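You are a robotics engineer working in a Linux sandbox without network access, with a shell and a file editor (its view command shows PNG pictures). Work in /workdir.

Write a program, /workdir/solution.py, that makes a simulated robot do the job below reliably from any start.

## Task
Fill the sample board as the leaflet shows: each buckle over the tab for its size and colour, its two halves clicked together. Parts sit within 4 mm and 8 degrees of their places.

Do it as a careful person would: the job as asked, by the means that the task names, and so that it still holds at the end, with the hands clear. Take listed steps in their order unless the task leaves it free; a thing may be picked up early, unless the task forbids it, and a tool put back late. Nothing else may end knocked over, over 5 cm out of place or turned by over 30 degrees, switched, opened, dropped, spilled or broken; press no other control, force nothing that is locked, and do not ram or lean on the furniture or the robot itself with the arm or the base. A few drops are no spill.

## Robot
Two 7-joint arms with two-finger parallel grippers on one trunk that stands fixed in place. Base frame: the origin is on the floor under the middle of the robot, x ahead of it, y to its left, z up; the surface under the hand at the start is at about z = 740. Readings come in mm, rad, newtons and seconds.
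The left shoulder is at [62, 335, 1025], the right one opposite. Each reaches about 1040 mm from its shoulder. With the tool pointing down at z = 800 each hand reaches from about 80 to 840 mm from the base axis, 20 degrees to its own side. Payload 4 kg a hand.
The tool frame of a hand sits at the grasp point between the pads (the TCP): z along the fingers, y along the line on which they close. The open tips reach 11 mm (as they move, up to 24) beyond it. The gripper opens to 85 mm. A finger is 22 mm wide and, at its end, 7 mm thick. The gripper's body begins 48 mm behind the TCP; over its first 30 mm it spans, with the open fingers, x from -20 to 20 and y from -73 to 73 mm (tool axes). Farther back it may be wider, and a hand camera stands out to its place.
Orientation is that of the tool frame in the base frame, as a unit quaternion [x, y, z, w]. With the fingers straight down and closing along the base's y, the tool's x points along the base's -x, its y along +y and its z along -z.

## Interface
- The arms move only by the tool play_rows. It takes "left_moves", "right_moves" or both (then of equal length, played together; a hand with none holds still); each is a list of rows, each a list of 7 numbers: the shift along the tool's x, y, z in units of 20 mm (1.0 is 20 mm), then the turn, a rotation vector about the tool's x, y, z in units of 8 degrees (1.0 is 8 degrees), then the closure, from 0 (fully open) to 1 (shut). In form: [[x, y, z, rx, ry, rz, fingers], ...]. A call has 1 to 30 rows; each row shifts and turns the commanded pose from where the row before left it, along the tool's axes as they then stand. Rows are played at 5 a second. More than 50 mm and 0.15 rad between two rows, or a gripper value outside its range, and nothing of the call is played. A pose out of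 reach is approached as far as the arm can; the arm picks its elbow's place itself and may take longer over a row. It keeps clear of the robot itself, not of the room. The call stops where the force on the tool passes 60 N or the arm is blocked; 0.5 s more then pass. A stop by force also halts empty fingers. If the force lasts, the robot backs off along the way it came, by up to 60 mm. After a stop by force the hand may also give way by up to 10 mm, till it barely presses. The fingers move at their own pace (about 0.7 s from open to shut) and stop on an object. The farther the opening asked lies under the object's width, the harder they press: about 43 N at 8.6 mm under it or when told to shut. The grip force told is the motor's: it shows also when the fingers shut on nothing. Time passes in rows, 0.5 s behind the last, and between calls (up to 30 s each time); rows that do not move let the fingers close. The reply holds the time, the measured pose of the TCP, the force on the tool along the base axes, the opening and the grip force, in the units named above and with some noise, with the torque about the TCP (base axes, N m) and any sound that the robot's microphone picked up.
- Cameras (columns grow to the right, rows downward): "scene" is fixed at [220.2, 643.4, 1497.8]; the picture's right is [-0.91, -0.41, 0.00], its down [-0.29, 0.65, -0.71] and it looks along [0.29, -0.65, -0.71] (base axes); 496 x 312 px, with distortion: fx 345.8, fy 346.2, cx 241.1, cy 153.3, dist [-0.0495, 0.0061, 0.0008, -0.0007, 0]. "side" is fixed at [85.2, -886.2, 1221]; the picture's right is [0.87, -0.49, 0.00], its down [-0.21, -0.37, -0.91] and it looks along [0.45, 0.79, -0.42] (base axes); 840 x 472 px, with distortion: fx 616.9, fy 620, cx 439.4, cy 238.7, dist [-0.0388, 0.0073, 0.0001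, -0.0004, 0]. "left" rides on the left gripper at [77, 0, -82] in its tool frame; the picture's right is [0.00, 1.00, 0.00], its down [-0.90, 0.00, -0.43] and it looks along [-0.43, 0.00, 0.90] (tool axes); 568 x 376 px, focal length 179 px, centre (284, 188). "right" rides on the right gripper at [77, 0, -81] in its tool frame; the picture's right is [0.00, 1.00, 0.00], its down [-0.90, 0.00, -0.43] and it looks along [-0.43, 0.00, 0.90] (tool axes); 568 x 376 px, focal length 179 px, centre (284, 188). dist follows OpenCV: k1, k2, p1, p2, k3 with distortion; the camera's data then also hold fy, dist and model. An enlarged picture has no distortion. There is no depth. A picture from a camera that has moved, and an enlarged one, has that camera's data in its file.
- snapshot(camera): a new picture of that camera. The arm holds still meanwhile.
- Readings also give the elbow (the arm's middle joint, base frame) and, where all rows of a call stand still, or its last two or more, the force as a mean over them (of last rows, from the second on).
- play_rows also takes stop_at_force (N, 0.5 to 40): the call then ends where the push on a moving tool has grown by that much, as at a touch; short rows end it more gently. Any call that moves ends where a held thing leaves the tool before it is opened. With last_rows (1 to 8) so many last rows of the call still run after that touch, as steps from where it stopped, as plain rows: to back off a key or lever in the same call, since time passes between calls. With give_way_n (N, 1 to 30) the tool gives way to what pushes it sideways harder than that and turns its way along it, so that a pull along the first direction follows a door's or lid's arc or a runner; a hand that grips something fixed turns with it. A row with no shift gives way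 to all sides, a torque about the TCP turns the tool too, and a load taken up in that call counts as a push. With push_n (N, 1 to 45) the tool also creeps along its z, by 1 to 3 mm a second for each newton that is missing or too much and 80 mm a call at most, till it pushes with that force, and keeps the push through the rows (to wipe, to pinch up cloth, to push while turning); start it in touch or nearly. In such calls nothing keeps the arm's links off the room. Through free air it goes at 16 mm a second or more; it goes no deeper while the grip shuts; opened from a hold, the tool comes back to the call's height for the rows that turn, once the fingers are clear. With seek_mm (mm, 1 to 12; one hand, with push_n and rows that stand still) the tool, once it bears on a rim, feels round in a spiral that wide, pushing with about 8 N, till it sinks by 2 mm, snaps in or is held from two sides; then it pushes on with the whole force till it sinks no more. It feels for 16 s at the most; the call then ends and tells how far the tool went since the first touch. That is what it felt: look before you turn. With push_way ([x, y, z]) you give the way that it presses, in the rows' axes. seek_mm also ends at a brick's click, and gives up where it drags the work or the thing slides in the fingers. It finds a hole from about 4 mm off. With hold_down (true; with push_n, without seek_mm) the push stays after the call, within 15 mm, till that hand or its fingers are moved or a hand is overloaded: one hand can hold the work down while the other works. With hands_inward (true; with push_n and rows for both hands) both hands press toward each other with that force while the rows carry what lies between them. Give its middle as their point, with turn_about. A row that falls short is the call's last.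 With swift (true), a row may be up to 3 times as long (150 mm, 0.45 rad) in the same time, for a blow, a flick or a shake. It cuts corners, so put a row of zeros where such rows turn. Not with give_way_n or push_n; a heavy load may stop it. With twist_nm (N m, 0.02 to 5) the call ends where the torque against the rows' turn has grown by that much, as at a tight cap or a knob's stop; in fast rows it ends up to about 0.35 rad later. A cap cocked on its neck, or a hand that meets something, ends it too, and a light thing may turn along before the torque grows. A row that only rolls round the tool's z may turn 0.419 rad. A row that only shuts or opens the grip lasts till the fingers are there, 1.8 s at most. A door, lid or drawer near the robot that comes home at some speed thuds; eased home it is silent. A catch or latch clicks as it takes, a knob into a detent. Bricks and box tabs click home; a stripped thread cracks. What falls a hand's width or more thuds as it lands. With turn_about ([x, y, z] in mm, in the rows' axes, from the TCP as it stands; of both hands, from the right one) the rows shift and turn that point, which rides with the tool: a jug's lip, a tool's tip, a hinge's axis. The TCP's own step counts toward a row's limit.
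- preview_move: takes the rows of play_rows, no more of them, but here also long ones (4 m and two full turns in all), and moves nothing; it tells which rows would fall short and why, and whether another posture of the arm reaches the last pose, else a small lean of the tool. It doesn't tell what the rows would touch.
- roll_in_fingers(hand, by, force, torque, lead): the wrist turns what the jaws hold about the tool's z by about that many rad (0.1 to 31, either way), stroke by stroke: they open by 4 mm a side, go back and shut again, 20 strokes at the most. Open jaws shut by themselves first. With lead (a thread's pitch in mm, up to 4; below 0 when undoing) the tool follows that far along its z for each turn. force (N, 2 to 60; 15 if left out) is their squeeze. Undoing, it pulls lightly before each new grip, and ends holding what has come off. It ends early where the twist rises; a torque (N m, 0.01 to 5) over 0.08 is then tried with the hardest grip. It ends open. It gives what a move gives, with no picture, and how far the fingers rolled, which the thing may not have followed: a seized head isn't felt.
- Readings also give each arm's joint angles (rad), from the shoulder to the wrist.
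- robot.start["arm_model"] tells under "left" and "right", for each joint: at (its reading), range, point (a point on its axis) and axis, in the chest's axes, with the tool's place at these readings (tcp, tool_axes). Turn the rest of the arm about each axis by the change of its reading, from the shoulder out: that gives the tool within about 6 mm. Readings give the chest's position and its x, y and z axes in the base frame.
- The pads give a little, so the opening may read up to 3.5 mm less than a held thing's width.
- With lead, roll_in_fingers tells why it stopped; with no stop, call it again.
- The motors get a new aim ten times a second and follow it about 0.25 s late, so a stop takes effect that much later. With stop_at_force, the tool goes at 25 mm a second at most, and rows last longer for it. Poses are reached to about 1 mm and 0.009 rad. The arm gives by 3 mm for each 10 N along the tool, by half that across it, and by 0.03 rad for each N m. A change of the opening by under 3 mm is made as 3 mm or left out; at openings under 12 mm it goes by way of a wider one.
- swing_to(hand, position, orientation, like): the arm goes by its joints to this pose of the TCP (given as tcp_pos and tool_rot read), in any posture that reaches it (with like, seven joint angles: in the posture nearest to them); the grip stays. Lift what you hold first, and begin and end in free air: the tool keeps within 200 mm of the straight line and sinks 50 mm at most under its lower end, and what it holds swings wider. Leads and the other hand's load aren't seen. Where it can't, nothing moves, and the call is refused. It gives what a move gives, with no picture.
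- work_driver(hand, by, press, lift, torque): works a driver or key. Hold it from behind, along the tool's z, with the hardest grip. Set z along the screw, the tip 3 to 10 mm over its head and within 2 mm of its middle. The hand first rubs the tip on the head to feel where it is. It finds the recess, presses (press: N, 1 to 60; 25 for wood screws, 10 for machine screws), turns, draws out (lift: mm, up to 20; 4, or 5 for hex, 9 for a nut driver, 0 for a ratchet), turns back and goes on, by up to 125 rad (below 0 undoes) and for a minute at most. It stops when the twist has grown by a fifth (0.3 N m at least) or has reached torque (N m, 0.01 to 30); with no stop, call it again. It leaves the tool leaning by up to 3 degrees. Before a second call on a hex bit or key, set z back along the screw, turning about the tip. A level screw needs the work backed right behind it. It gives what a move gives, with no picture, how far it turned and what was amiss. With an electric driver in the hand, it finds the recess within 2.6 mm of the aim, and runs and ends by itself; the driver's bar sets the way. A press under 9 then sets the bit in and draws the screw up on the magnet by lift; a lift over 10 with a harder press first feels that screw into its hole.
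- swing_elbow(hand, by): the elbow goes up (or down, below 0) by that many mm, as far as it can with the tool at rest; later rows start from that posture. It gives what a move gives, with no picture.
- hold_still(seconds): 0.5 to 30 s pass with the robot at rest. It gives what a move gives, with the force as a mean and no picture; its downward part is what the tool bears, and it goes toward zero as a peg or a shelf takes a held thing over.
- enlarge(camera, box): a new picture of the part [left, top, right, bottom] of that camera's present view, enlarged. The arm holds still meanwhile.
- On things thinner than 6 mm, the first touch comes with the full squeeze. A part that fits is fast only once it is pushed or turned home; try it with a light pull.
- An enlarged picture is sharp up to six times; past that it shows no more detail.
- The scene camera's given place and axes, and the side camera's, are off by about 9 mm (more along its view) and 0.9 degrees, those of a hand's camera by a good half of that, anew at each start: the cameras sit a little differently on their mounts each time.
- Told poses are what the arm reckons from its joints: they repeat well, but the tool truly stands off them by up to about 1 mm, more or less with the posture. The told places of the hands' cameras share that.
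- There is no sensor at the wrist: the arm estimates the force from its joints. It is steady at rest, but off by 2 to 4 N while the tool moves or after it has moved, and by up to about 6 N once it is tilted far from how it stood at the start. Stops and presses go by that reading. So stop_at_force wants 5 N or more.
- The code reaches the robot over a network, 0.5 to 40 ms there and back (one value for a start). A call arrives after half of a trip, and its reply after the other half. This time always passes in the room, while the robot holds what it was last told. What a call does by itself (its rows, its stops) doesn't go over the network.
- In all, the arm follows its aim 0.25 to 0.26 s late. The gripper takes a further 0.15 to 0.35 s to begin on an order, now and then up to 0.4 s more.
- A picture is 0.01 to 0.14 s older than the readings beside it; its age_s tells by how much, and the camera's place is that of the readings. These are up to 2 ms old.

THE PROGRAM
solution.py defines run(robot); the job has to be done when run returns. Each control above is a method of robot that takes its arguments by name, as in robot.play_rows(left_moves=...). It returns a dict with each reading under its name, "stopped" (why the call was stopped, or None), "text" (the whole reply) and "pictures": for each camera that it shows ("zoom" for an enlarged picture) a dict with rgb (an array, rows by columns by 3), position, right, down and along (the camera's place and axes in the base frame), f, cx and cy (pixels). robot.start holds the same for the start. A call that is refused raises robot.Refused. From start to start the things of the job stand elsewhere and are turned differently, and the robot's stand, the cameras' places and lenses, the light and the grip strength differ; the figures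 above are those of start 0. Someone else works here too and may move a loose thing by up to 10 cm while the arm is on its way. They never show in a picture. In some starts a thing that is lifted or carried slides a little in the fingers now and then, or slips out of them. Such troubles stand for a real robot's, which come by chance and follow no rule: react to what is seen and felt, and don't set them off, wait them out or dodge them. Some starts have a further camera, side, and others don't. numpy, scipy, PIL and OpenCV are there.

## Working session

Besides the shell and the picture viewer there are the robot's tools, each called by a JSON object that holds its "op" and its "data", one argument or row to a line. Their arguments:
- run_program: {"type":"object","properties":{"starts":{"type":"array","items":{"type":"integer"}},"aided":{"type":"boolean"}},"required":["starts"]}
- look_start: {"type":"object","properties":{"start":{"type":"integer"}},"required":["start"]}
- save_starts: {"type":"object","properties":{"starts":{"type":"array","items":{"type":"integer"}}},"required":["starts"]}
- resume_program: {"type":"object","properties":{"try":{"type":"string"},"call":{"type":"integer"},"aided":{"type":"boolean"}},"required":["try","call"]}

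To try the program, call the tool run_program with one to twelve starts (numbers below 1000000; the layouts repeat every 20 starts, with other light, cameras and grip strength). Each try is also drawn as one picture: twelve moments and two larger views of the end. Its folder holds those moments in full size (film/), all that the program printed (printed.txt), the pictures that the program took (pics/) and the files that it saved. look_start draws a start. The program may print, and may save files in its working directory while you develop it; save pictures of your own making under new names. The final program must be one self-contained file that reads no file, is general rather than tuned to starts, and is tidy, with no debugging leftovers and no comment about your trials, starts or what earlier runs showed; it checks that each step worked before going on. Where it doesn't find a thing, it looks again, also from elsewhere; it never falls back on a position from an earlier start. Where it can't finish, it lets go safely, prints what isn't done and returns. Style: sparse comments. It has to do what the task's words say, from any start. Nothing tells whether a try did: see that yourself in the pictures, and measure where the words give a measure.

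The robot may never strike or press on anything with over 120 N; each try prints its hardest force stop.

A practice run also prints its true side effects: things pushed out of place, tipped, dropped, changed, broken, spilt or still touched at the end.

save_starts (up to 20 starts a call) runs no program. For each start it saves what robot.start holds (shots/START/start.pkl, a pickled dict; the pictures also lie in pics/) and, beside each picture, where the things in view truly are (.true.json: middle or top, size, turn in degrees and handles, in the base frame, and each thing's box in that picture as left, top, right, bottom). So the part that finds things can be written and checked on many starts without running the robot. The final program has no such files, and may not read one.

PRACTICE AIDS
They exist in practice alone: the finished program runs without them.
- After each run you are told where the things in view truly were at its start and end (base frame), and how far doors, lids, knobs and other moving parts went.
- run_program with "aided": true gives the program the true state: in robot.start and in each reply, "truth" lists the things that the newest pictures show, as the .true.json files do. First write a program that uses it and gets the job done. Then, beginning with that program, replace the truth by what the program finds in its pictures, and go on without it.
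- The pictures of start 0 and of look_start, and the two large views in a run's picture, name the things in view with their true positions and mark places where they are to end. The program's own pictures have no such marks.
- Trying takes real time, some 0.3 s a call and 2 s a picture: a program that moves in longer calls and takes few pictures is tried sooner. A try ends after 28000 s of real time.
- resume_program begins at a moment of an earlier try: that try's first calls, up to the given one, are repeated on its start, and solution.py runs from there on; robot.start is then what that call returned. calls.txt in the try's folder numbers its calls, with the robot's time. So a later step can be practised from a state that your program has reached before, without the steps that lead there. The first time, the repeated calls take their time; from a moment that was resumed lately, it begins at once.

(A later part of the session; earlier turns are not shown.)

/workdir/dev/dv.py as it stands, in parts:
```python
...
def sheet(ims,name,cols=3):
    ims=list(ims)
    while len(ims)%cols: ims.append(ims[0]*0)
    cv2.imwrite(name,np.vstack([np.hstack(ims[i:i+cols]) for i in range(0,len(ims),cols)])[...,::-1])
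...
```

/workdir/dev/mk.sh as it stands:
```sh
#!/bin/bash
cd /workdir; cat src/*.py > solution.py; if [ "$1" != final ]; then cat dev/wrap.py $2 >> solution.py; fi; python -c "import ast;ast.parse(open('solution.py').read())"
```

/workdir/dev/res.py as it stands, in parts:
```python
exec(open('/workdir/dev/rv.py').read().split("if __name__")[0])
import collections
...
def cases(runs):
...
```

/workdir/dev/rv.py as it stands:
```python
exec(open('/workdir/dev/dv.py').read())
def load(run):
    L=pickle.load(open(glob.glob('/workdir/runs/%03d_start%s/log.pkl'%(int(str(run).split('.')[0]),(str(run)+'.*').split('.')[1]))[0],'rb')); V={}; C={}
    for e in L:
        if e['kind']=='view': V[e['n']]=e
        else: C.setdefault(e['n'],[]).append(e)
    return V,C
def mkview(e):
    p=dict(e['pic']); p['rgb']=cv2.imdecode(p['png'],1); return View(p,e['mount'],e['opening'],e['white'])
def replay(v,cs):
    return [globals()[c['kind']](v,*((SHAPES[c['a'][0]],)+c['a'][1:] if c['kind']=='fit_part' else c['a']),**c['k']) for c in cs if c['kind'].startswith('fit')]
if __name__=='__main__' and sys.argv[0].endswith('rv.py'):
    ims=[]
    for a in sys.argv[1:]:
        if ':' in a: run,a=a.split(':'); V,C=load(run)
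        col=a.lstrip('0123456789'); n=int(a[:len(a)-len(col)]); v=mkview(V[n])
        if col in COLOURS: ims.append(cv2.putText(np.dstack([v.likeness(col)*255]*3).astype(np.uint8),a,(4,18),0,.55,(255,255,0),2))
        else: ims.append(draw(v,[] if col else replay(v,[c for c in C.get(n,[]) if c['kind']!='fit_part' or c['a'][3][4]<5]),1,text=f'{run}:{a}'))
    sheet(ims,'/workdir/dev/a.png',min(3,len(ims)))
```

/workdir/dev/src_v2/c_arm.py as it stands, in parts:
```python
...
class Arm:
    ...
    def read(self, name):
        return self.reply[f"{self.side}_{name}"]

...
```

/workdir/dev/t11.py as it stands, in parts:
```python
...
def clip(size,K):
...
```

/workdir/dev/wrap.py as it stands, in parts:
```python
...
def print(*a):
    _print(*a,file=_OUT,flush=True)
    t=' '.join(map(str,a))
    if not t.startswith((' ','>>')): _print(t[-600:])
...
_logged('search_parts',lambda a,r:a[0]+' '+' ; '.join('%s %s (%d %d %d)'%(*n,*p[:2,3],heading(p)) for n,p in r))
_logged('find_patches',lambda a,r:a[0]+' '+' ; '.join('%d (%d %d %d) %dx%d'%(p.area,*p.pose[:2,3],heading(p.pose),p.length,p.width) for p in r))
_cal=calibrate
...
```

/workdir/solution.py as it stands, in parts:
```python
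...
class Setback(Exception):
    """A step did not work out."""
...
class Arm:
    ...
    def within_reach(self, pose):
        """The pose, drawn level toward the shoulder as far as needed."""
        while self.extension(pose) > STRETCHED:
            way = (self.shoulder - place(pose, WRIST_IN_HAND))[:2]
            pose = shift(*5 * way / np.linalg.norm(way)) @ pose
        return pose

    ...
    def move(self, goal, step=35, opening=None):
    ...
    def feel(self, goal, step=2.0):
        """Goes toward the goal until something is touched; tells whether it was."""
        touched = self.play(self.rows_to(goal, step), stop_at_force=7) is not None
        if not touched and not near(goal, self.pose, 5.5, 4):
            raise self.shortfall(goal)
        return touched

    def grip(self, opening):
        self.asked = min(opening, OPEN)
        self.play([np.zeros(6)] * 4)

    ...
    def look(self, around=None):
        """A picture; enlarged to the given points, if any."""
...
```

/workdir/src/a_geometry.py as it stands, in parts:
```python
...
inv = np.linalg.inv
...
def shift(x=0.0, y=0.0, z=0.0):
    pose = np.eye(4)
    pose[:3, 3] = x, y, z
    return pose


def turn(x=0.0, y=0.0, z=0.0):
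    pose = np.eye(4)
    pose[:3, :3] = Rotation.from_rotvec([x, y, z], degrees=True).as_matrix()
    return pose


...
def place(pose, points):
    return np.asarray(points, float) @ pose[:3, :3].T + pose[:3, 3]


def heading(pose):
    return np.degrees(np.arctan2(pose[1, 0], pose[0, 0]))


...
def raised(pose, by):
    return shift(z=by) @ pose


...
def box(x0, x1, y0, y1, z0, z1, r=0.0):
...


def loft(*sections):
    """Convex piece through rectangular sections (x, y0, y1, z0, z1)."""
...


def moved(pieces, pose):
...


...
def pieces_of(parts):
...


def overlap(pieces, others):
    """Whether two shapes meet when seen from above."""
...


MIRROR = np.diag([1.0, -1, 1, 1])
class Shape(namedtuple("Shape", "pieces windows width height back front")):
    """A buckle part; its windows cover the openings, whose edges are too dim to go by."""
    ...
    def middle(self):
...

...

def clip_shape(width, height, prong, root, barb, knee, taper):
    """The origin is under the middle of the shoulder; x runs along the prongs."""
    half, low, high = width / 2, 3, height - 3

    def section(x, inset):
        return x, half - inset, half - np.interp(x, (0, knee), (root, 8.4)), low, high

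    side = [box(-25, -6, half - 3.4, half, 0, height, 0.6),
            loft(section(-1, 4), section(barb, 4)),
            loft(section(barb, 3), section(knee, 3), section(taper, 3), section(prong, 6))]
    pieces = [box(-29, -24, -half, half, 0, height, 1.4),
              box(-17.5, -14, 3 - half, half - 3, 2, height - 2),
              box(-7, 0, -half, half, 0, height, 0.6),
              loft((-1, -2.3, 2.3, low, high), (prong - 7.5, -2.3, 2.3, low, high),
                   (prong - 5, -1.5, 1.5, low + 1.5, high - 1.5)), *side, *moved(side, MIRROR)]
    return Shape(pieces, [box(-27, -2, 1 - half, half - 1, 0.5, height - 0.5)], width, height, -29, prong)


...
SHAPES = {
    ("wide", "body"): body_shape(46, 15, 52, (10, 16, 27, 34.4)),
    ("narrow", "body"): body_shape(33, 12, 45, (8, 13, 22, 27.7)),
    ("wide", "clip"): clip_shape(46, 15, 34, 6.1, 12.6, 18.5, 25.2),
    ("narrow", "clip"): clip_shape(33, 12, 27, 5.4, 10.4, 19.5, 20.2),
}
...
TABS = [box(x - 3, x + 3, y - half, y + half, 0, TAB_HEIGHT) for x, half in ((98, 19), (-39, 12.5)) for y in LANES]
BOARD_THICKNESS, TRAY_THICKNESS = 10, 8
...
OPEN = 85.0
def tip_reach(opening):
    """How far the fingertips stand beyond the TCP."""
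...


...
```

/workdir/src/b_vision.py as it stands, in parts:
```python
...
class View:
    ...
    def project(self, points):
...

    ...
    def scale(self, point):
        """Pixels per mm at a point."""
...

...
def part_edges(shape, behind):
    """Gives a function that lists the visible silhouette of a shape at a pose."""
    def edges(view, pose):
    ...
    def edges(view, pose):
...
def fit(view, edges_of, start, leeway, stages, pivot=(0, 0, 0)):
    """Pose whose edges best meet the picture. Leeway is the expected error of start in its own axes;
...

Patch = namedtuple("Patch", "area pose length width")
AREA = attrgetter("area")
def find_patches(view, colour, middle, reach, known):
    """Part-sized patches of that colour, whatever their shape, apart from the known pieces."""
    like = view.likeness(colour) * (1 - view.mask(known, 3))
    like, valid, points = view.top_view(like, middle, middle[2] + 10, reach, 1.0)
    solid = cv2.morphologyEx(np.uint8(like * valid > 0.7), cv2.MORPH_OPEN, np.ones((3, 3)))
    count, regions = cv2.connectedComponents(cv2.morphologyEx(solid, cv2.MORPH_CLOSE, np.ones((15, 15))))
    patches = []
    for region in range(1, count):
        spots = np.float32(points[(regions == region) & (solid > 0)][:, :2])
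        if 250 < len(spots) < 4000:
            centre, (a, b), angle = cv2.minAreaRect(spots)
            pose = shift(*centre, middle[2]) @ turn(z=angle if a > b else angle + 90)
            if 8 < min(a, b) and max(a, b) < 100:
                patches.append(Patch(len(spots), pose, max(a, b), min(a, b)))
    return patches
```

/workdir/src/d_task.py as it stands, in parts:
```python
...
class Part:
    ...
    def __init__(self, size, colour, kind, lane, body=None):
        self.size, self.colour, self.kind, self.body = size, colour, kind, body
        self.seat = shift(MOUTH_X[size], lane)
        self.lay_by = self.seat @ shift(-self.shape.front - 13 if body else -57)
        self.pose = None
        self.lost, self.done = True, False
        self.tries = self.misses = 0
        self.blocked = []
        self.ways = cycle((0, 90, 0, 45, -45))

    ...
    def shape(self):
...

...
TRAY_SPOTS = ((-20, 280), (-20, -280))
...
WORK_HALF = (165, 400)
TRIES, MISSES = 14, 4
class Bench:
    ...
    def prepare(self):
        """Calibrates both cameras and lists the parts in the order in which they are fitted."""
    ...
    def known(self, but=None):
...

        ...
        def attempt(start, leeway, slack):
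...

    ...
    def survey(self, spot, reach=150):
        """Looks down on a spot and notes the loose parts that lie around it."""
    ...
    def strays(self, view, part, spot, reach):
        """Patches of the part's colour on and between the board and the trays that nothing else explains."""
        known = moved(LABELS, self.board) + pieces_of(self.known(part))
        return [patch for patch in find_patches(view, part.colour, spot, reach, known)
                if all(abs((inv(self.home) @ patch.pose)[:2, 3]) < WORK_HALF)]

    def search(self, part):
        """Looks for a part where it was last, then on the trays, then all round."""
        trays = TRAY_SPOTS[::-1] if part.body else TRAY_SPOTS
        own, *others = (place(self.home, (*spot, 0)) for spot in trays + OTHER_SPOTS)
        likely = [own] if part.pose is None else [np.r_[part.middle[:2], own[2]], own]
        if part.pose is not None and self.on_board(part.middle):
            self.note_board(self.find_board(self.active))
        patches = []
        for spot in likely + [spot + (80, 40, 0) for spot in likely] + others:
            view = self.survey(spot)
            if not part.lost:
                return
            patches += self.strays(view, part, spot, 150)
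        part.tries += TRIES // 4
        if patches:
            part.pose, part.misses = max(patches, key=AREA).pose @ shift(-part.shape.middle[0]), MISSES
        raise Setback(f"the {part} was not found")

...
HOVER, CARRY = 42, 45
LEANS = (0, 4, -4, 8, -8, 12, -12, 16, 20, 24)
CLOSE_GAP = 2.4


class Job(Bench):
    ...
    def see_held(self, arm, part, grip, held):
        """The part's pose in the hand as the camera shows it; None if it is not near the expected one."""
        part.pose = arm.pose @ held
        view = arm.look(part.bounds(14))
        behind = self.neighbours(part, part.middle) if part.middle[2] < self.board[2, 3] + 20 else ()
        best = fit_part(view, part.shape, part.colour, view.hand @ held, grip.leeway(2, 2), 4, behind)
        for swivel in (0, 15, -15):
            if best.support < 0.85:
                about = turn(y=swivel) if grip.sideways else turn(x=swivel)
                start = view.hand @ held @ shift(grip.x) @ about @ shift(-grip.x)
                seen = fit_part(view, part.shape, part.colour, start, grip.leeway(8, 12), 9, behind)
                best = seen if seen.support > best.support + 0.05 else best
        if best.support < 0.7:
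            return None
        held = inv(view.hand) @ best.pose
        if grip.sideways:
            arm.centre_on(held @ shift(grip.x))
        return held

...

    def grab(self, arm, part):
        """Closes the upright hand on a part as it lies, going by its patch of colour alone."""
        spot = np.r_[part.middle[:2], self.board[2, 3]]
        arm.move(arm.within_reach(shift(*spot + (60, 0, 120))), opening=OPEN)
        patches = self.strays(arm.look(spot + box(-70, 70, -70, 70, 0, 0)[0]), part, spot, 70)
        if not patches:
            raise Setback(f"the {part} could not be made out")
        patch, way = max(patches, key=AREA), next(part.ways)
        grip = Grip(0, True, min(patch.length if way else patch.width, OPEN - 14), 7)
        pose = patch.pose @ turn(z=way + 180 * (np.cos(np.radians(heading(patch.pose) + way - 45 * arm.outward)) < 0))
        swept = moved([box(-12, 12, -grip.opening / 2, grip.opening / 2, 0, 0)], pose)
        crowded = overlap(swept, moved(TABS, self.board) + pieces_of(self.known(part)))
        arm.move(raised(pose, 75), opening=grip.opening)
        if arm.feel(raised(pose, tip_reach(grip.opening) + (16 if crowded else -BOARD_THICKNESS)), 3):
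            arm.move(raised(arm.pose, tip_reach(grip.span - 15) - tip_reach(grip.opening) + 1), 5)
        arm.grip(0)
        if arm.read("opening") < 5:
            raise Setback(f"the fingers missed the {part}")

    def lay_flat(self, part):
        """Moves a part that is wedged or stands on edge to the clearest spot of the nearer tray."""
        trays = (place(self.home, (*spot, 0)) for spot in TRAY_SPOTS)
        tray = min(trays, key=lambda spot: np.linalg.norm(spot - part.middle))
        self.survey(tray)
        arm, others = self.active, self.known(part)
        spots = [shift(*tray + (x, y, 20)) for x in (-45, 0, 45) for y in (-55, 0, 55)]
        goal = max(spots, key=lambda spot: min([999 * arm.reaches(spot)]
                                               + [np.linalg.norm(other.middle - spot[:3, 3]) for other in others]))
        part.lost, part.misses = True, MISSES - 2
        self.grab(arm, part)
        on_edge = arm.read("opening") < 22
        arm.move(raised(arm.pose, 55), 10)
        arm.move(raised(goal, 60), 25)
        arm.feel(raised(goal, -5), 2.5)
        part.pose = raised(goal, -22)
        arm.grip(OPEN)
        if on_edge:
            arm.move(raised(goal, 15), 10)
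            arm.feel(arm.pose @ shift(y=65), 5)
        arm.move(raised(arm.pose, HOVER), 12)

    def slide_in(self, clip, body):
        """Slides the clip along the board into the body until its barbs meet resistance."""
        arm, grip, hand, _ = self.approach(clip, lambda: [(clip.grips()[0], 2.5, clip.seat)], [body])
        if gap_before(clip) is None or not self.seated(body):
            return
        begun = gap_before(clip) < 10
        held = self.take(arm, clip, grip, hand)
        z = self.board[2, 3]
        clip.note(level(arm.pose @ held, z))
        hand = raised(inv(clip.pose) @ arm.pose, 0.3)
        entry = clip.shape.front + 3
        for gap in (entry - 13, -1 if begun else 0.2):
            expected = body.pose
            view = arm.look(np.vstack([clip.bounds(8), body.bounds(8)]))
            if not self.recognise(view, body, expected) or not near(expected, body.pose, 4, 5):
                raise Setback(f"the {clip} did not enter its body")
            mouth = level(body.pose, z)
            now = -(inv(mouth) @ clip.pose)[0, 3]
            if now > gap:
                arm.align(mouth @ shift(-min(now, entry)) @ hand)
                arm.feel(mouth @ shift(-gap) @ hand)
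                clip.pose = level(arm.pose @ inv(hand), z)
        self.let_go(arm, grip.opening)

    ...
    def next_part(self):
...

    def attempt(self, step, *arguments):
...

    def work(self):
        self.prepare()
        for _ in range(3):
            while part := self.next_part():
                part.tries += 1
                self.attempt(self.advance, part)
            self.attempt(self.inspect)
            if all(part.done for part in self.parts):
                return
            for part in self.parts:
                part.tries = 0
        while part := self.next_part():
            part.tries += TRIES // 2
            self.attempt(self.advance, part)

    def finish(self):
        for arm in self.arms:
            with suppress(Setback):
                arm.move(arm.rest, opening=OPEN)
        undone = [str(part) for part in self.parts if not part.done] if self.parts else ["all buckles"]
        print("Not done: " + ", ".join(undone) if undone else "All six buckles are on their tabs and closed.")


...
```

```bash
cd /workdir; cat > dev/topv.py <<'E'
exec(open('/workdir/dev/rv.py').read().split("if __name__")[0])
ims=[]
for a in sys.argv[1:]:
    if ':' in a: run,a=a.split(':'); V,C=load(run)
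    n=int(a); v=mkview(V[n]); c=[c for c in C[n] if c['kind']=='fit_part'][0]; f=replay(v,[c])[0]; s=SHAPES[c['a'][0]]
    K=12; x,y=np.meshgrid(np.arange(-3,37,1/K),np.arange(-23,23,1/K)); z=s.height-3
    im=cv2.remap(v.rgb,*np.moveaxis(v.project(place(f.pose,np.dstack([x,y,x*0+z])))[0].astype(np.float32),2,0),cv2.INTER_CUBIC)
    im=np.clip(255*(np.clip(im,0,255)/255)**.6,0,255).astype(np.uint8)
    for co,r in s.pieces:
        co=co[co[:,2]>=z-1.6]
        if len(co) and co[:,0].max()>1: cv2.polylines(im,[cv2.convexHull(((co[:,:2]+(3,23))*K).astype(np.int32))],True,(0,255,0),1)
    ims.append(cv2.putText(im,'%s:%s'%(run,a),(4,18),0,.55,(255,255,0),2))
sheet(ims,'/workdir/dev/a.png',min(3,len(ims)))
E
python dev/topv.py 15.11:171 15.11:189 13.107:49
```

```text
(no output)
```

View /workdir/dev/a.png

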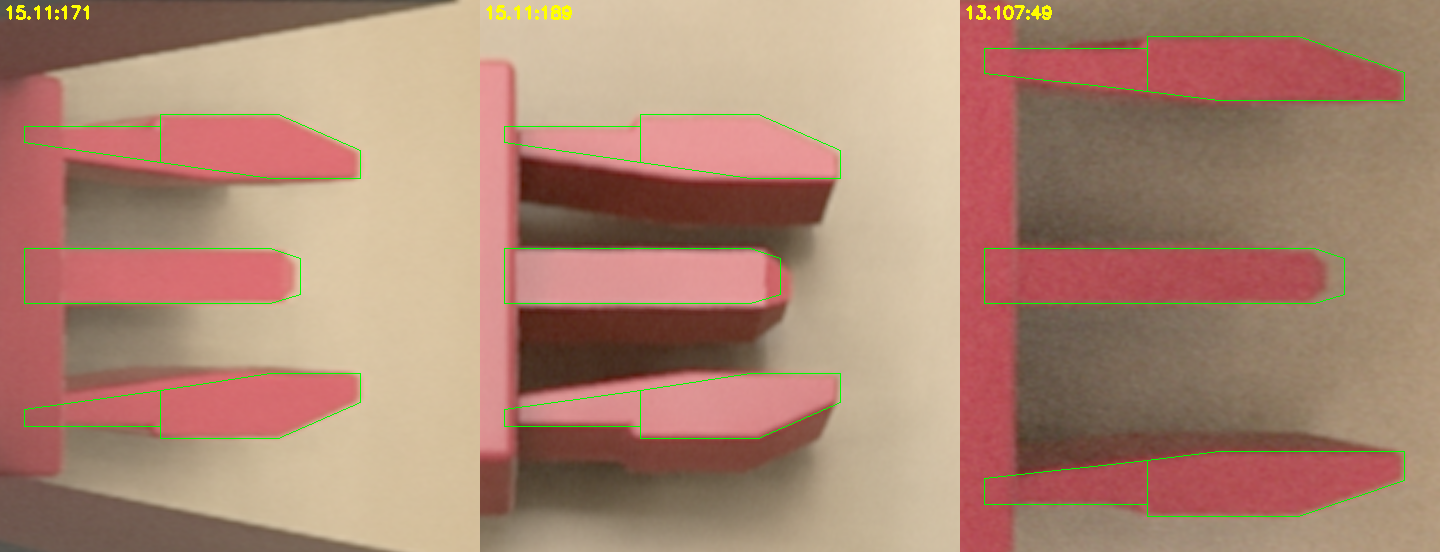

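```bash
cd /workdir; cat > dev/opt.py <<'E'
exec(open('/workdir/dev/res.py').read().split("if __name__=='__main__':\n    cs")[0])
def clip2(width,height,P):
    prong,root,inner,barb,knee,taper,stem,head,tip,g,gt,gw,gtw,low,gz=P
    half,high=width/2,height-low
    def section(x,inset): return x,half-inset,half-np.interp(x,(0,knee),(root,inner)),low,high
    side=[box(-25,-6,half-3.4,half,0,height,0.6),loft(section(-1,stem),section(barb,stem)),
          loft(section(barb,head),section(knee,head),section(taper,head),section(prong,tip))]
    pieces=[box(-29,-24,-half,half,0,height,1.4),box(-17.5,-14,3-half,half-3,2,height-2),box(-7,0,-half,half,0,height,0.6),
            loft((-1,-gw,gw,low,high),(g-gt,-gw,gw,low,high),(g,-gtw,gtw,low+gz,high-gz)),*side,*moved(side,MIRROR)]
    return Shape(pieces,[box(-27,-2,1-half,half-1,0.5,height-0.5)],width,height,-29,prong)
size=sys.argv[1]; W,H={'wide':(46,15),'narrow':(33,12)}[size]
cs=[x for x in cases([12,13,15]) if x[3]['a'][0]==(size,'clip') and x[3]['r'][1]>.58]
rng=np.random.default_rng(0); rng.shuffle(cs)
side=[x for x in cs if abs(abs(heading(inv(x[2]['tcp'])@x[3]['r'][0]))-90)<30 and len(x[3]['a'][5])<40 and abs(x[3]['r'][0][2,3]-748.5)<1.2][:12]
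along=[x for x in cs if abs(heading(inv(x[2]['tcp'])@x[3]['r'][0]))<30 and x[3]['r'][1]>.68][:36]
D=[(mkview(e),c['r'][0],c['a'][3],c['a'][5]) for _,_,e,c in side+along]; print(len(side),len(along))
def score(P):
    s=clip2(W,H,P); out=[]; sup=[]
    for v,pose,lee,behind in D:
        f=fit(v,part_edges(s,behind),pose,np.minimum(lee,1.5),[(v.rgb,3,0,2.5),(v.rgb,2,0,2.5)],s.middle)
        if f.found is None: out.append(0); sup.append(0); continue
        p=v.project(place(f.pose,f.edges.points))[0]; m=((f.targets-p)*f.edges.normals).sum(1)/v.scale(pose[:3,3])
        out.append(np.mean(f.found*np.exp(-(m/.35)**2))); sup.append(f.support)
    return np.mean(out),np.percentile(sup,[0,10,50])
P0={'narrow':[27,5.4,8.4,10.4,19.5,20.2,4,3,6,22,2.5,2.3,1.5,3,1.5],'wide':[34,6.1,8.4,12.6,18.5,25.2,4,3,6,29,2.5,2.3,1.5,3,1.5]}[size]
print('old',score(P0)); P=np.array(P0,float)
if size=='narrow': P[[1,4,9]]=6.3,14.5,22.8
best=score(P); print('start',best)
for step in (.6,.3,.15):
    for i in range(len(P)):
        k=2 if i in (3,4,5,10) else 1
        for sg in (1,-1):
            ok=False
            while True:
                Q=P.copy(); Q[i]+=sg*step*k; s=score(Q)
                if s[0]>best[0]+.001: P,best,ok=Q,s,True
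                else: break
            if ok: break
    print(step,P.round(2).tolist(),best,flush=True)
E
(timeout 560 python dev/opt.py narrow > dev/o1.txt 2>&1 &  timeout 560 python dev/opt.py wide > dev/o2.txt 2>&1; wait); cat dev/o1.txt dev/o2.txt
```

```text
12 36
old (np.float64(0.7504319687435425), array([0.55, 0.61, 0.86]))
start (np.float64(0.7495546160698673), array([0.54, 0.67, 0.85]))
0.6 [27.0, 6.9, 8.4, 9.2, 12.1, 20.2, 4.0, 3.0, 6.0, 23.4, 2.5, 2.3, 0.9, 3.0, 1.5] (np.float64(0.7893007661475299), array([0.53, 0.72, 0.89]))
0.3 [27.0, 6.6, 8.7, 9.2, 13.9, 20.2, 4.0, 3.0, 6.0, 23.4, 2.5, 2.3, 0.9, 3.0, 1.5] (np.float64(0.8175616717302995), array([0.52, 0.77, 0.9 ]))
0.15 [26.85, 6.6, 8.55, 9.2, 13.6, 20.2, 4.0, 3.0, 6.0, 23.4, 2.5, 2.3, 0.9, 2.85, 1.65] (np.float64(0.8413718663318329), array([0.57, 0.8 , 0.92]))
11 36
old (np.float64(0.8549905387750519), array([0.81, 0.83, 0.91]))
start (np.float64(0.8549905387750519), array([0.81, 0.83, 0.91]))
0.6 [34.0, 7.3, 8.4, 12.6, 18.5, 25.2, 4.0, 3.0, 6.0, 29.0, 3.7, 2.3, 1.5, 3.0, 1.5] (np.float64(0.8705196716925693), array([0.83, 0.86, 0.93]))
0.3 [34.0, 7.3, 8.4, 12.6, 18.5, 25.2, 4.0, 3.0, 6.0, 29.0, 3.7, 2.3, 1.5, 3.0, 1.5] (np.float64(0.8705196716925693), array([0.83, 0.86, 0.93]))
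0.15 [34.0, 7.3, 8.55, 12.3, 18.5, 25.2, 4.0, 3.0, 6.0, 29.0, 3.4, 2.3, 1.5, 2.85, 1.65] (np.float64(0.8984008019072044), array([0.83, 0.87, 0.94]))
```

```bash
cd /workdir; python - <<'E'
s=open('dev/opt.py').read().split("print('old'")[0]
s+='''
L=P0[0]
for root in (6.6,6.9,7.2):
  for knee in (.5,.54):
    for gtw in (1.0,1.4):
      print(root,knee,gtw,score([L,root,8.55,.355*L,knee*L,.745*L,4,3,6,.86*L,.1*L,2.3,gtw,2.85,1.65]))
'''
open('dev/opt2.py','w').write(s)
E
(python dev/opt2.py narrow > dev/o1.txt 2>&1 & python dev/opt2.py wide > dev/o2.txt 2>&1; wait); paste dev/o1.txt dev/o2.txt | sed 's/np.float64//g; s/array//g'
```

```text
12 36	11 36
6.6 0.5 1.0 ((0.8392914084409666), ([0.53, 0.8 , 0.91]))	6.6 0.5 1.0 ((0.9000553837820906), ([0.83, 0.87, 0.95]))
6.6 0.5 1.4 ((0.8392995566378204), ([0.55, 0.79, 0.91]))	6.6 0.5 1.4 ((0.9012304846426376), ([0.84, 0.87, 0.95]))
6.6 0.54 1.0 ((0.835573236456926), ([0.53, 0.79, 0.92]))	6.6 0.54 1.0 ((0.9045322898252104), ([0.83, 0.88, 0.95]))
6.6 0.54 1.4 ((0.8308086982087636), ([0.57, 0.78, 0.91]))	6.6 0.54 1.4 ((0.9029350075980509), ([0.82, 0.86, 0.95]))
6.9 0.5 1.0 ((0.830857385101587), ([0.54, 0.79, 0.91]))	6.9 0.5 1.0 ((0.8965815350081499), ([0.84, 0.87, 0.94]))
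6.9 0.5 1.4 ((0.8299312767633227), ([0.57, 0.78, 0.91]))	6.9 0.5 1.4 ((0.896666847331914), ([0.84, 0.87, 0.94]))
6.9 0.54 1.0 ((0.8349247097294814), ([0.52, 0.78, 0.92]))	6.9 0.54 1.0 ((0.9016557056569735), ([0.84, 0.87, 0.95]))
6.9 0.54 1.4 ((0.8332080189519787), ([0.54, 0.78, 0.91]))	6.9 0.54 1.4 ((0.9010569172052556), ([0.83, 0.86, 0.95]))
7.2 0.5 1.0 ((0.8223641696710248), ([0.55, 0.77, 0.91]))	7.2 0.5 1.0 ((0.8933247062749538), ([0.84, 0.86, 0.94]))
7.2 0.5 1.4 ((0.8208724503101985), ([0.57, 0.78, 0.9 ]))	7.2 0.5 1.4 ((0.8916969120355285), ([0.84, 0.86, 0.94]))
7.2 0.54 1.0 ((0.8272761696132965), ([0.54, 0.76, 0.91]))	7.2 0.54 1.0 ((0.8974248280853879), ([0.84, 0.87, 0.94]))
7.2 0.54 1.4 ((0.8267175672502459), ([0.58, 0.77, 0.91]))	7.2 0.54 1.4 ((0.8952718342532231), ([0.83, 0.87, 0.94]))
```

```bash
cd /workdir; python - <<'E'
def sub(f,a,b,n=1):
    s=open(f).read(); assert s.count(a)==n,(a,s.count(a)); open(f,'w').write(s.replace(a,b))
g='src/a_geometry.py'; v='src/b_vision.py'; t='src/d_task.py'
sub(g,'def clip_shape(width, height, prong, root, barb, knee, taper):','def clip_shape(width, height, prong):')
sub(g,'''    half, low, high = width / 2, 3, height - 3
''','''    half, low, high = width / 2, 2.85, height - 2.85
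    barb, knee, taper, guide, guide_tip = prong * np.array([0.355, 0.52, 0.745, 0.76, 0.86])
''')
sub(g,'(root, 8.4)','(6.6, 8.55)')
sub(g,'''(prong - 7.5, -2.3, 2.3, low, high),
                   (prong - 5, -1.5, 1.5, low + 1.5, high - 1.5))''','''(guide, -2.3, 2.3, low, high),
                   (guide_tip, -1.2, 1.2, 4.5, height - 4.5))''')
sub(g,'clip_shape(46, 15, 34, 6.1, 12.6, 18.5, 25.2)','clip_shape(46, 15, 34)')
sub(g,'clip_shape(33, 12, 27, 5.4, 10.4, 19.5, 20.2)','clip_shape(33, 12, 27)')
sub(t,'cycle((0, 90, 0, 45, -45))','cycle((90, 0, 90, 45, 0, -45))')
sub(t,'''        patch, way = max(patches, key=AREA), next(part.ways)
''','''        patch = max(patches, key=AREA)
        way = next(part.ways) if patch.width > 25 else 0
''')
E
python dev/res.py 12 13 15; python dev/zv.py 15.11:185.0 15.11:189.0 13.104:85.0 13.107:84.0; grep -h -A1 ">> grab" runs/015*/trace.txt | grep find_patches | head; python - <<'E'
import pickle,glob
exec(open('/workdir/dev/rv.py').read().split("if __name__")[0])
for d in sorted(glob.glob('/workdir/runs/015*')):
    V,C=load('15.'+d.split('start')[1])
    for n,cs in C.items():
        for c in cs:
            if c['kind']=='find_patches' and c['a'][2]==70: print(d[-8:],n,c['a'][0],[(p[0],round(p[2]),round(p[3])) for p in c['r']],end=' | ')
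E
```

```text
== wide along 343 support [0.8  0.86 0.93]
== wide side 132 support [0.82 0.89 0.96]
== narrow along 437 support [0.75 0.84 0.91]
(20, 0, 'top') n/view 2.0 miss 0.18 found 0.70
== narrow side 160 support [0.58 0.82 0.92]
(0, 2, 'low') n/view 1.1 miss 0.05 found 0.63
(0, 10, 'top') n/view 1.0 miss -0.10 found 0.70
(0, 12, 'low') n/view 1.2 miss 0.07 found 0.69
(4, 12, 'low') n/view 1.0 miss 0.07 found 0.61
(12, 8, 'low') n/view 0.8 miss 0.03 found 0.63
(16, 8, 'low') n/view 0.8 miss 0.05 found 0.60
    #49 find_patches black 1943 (584 122 180) 52x44
    #121 find_patches teal 452 (472 -78 4) 49x13
    #141 find_patches red 1240 (520 111 4) 45x33
    #187 find_patches red 1124 (494 -170 180) 54x33
    #205 find_patches red 1059 (449 -255 180) 54x32
    #234 find_patches black 1160 (507 -175 180) 53x29
    #143 find_patches teal 1134 (418 -76 180) 54x31
    #150 find_patches teal 1024 (418 -70 180) 52x31
    #187 find_patches red 1012 (462 -71 3) 52x32
    #169 find_patches red 507 (484 40 173) 50x13
_start11 49 black [(1943, 52, 44)] | _start11 121 teal [(452, 50, 14)] | _start11 141 red [(1240, 45, 33)] | _start11 187 red [(1124, 55, 33)] | _start11 205 red [(1059, 54, 32)] | _start11 234 black [(1160, 53, 29)] | _start17 143 teal [(1134, 54, 32)] | _start17 150 teal [(1024, 52, 31)] | _start17 187 red [(1012, 52, 33)] | _start18 169 red [(507, 51, 14)] | _start18 217 red [(659, 58, 14)] | 5_start2 38 red [(2107, 54, 46)] | 5_start2 146 teal [(1304, 57, 33)] | 5_start6 127 black [(1200, 44, 33)] | 5_start6 157 teal [(1245, 54, 32)] | 5_start6 165 teal [(1226, 53, 32)] | 5_start6 192 red [(1230, 54, 34)] | 5_start6 200 red [(1185, 54, 33)] | 5_start6 231 black [(971, 54, 32)] | 5_start9 58 teal [(1604, 64, 47)] | 5_start9 160 teal [(1238, 55, 33)] | 5_start9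 168 teal [(1202, 55, 32)] | 5_start9 197 red [(1195, 54, 32)] | 
```

View /workdir/dev/a.png

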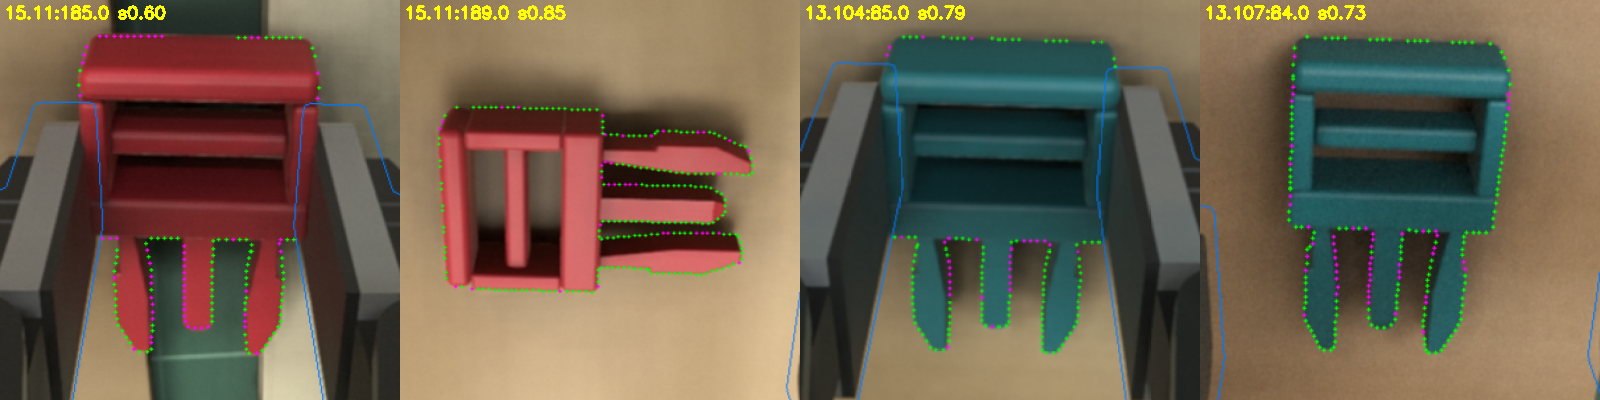

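```bash
cd /workdir; python - <<'E'
def sub(f,a,b,n=1):
    s=open(f).read(); assert s.count(a)==n,(a,s.count(a)); open(f,'w').write(s.replace(a,b))
def between(f,a,b,new):
    s=open(f).read(); i=s.index(a); j=s.index(b,i); open(f,'w').write(s[:i]+new+s[j:])
g='src/a_geometry.py'; v='src/b_vision.py'; t='src/d_task.py'
sub(v,'"area pose length width"','"area middle angle length width"')
between(v,'''            centre, (a, b), angle''','''    return patches''','''            centre, (a, b), angle = cv2.minAreaRect(spots)
            patches.append(Patch(len(spots), np.r_[centre, middle[2]], angle + 90 * (a < b), max(a, b), min(a, b)))
''')
sub(v,'''    return patches
''','''    return [patch for patch in patches if patch.width > 8 and patch.length < 100]
''')
sub(t,'abs((inv(self.home) @ patch.pose)[:2, 3]) < WORK_HALF','abs(place(inv(self.home), patch.middle)[:2]) < WORK_HALF')
sub(t,'''            part.pose, part.misses = max(patches, key=AREA).pose @ shift(-part.shape.middle[0]), MISSES
''','''            part.pose, part.misses = shift(*max(patches, key=AREA).middle - part.shape.middle), MISSES
''')
sub(t,'if best.support < 0.7:\n            return None','if best.support < 0.65:\n            return None')
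between(t,'    def grab(self','    def slide_in(','''    def grab(self, arm, part):
        """Closes the upright hand on a part as it lies, going by its patch of colour alone."""
        spot = np.r_[part.middle[:2], self.board[2, 3]]
        arm.move(arm.within_reach(shift(*spot + (60, 0, 120))), opening=OPEN)
        patches = self.strays(arm.look(spot + box(-70, 70, -70, 70, 0, 0)[0]), part, spot, 70)
        if not patches:
            raise Setback(f"the {part} could not be made out")
        patch = max(patches, key=AREA)
        way = next(part.ways) if patch.width > ON_EDGE else 0
        opening = min((patch.length if way else patch.width) + 14, OPEN)
        yaw = arm.outward * ((arm.outward * (patch.angle + way) + 30) % 180 - 30)
        pose = shift(*patch.middle) @ turn(z=yaw)
        between = moved([box(-12, 12, -opening / 2, opening / 2, 0, 0)], pose)
        crowded = overlap(between, moved(TABS, self.board) + pieces_of(self.known(part)))
        arm.move(raised(pose, 75), opening=opening)
        if arm.feel(raised(pose, tip_reach(opening) + (16 if crowded else -BOARD_THICKNESS)), 3):
            arm.move(raised(arm.pose, tip_reach(opening - 29) - tip_reach(opening) + 1), 5)
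        arm.grip(0)
        if arm.read("opening") < 5:
            raise Setback(f"the fingers missed the {part}")

    def lay_flat(self, part):
        """Moves a part that is wedged or stands on edge to a clear spot of the nearer tray."""
        def room(spot):
            return min((np.linalg.norm(other.middle - spot) for other in self.known(part)), default=0)

        part.misses = MISSES // 2
        trays = [place(self.home, (*spot, 0)) for spot in TRAY_SPOTS]
        tray = min(trays, key=lambda spot: np.linalg.norm(spot - part.middle))
        self.survey(tray)
        arm, part.lost = self.active, True
        self.grab(arm, part)
        on_edge = arm.read("opening") < ON_EDGE
        spot = max((tray + (x, y, 0) for x in (-45, 0, 45) for y in (-55, 0, 55)), key=room)
        goal = arm.within_reach(shift(*spot + (0, 0, 15)) @ turn(z=arm.yaw))
        arm.move(raised(arm.pose, 55), 10)
        arm.move(raised(goal, 65), 25)
        arm.feel(goal, 2.5)
        part.pose = shift(*spot)
        arm.grip(OPEN)
        if on_edge:
            arm.move(raised(goal, 20), 10)
            arm.feel(arm.pose @ shift(y=65), 5)
        arm.move(raised(arm.pose, HOVER), 12)

''')
sub(t,'CLOSE_GAP = 2.4\n','CLOSE_GAP, ON_EDGE = 2.4, 24\n')
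between(t,'    def work(self):','    def finish(','''    def fill(self):
        for part in self.parts:
            part.tries = 0
        while part := self.next_part():
            part.tries += 1
            self.attempt(self.advance, part)

    def work(self):
        self.prepare()
        self.fill()
        for _ in range(3):
            self.attempt(self.inspect)
            if all(part.done for part in self.parts):
                return
            self.fill()

''')
s=open('dev/wrap.py').read()
s=s.replace("*p.pose[:2,3],heading(p.pose),p.length","*p.middle[:2],p.angle,p.length")
open('dev/wrap.py','w').write(s)
E
dev/mk.sh final; awk 'length>120{print FILENAME": "FNR}' solution.py; python -m pyflakes solution.py 2>&1 | head; dev/mk.sh dev dev/exp4.py
```

```text
solution.py: 853
python3.13: No module named pyflakes
```

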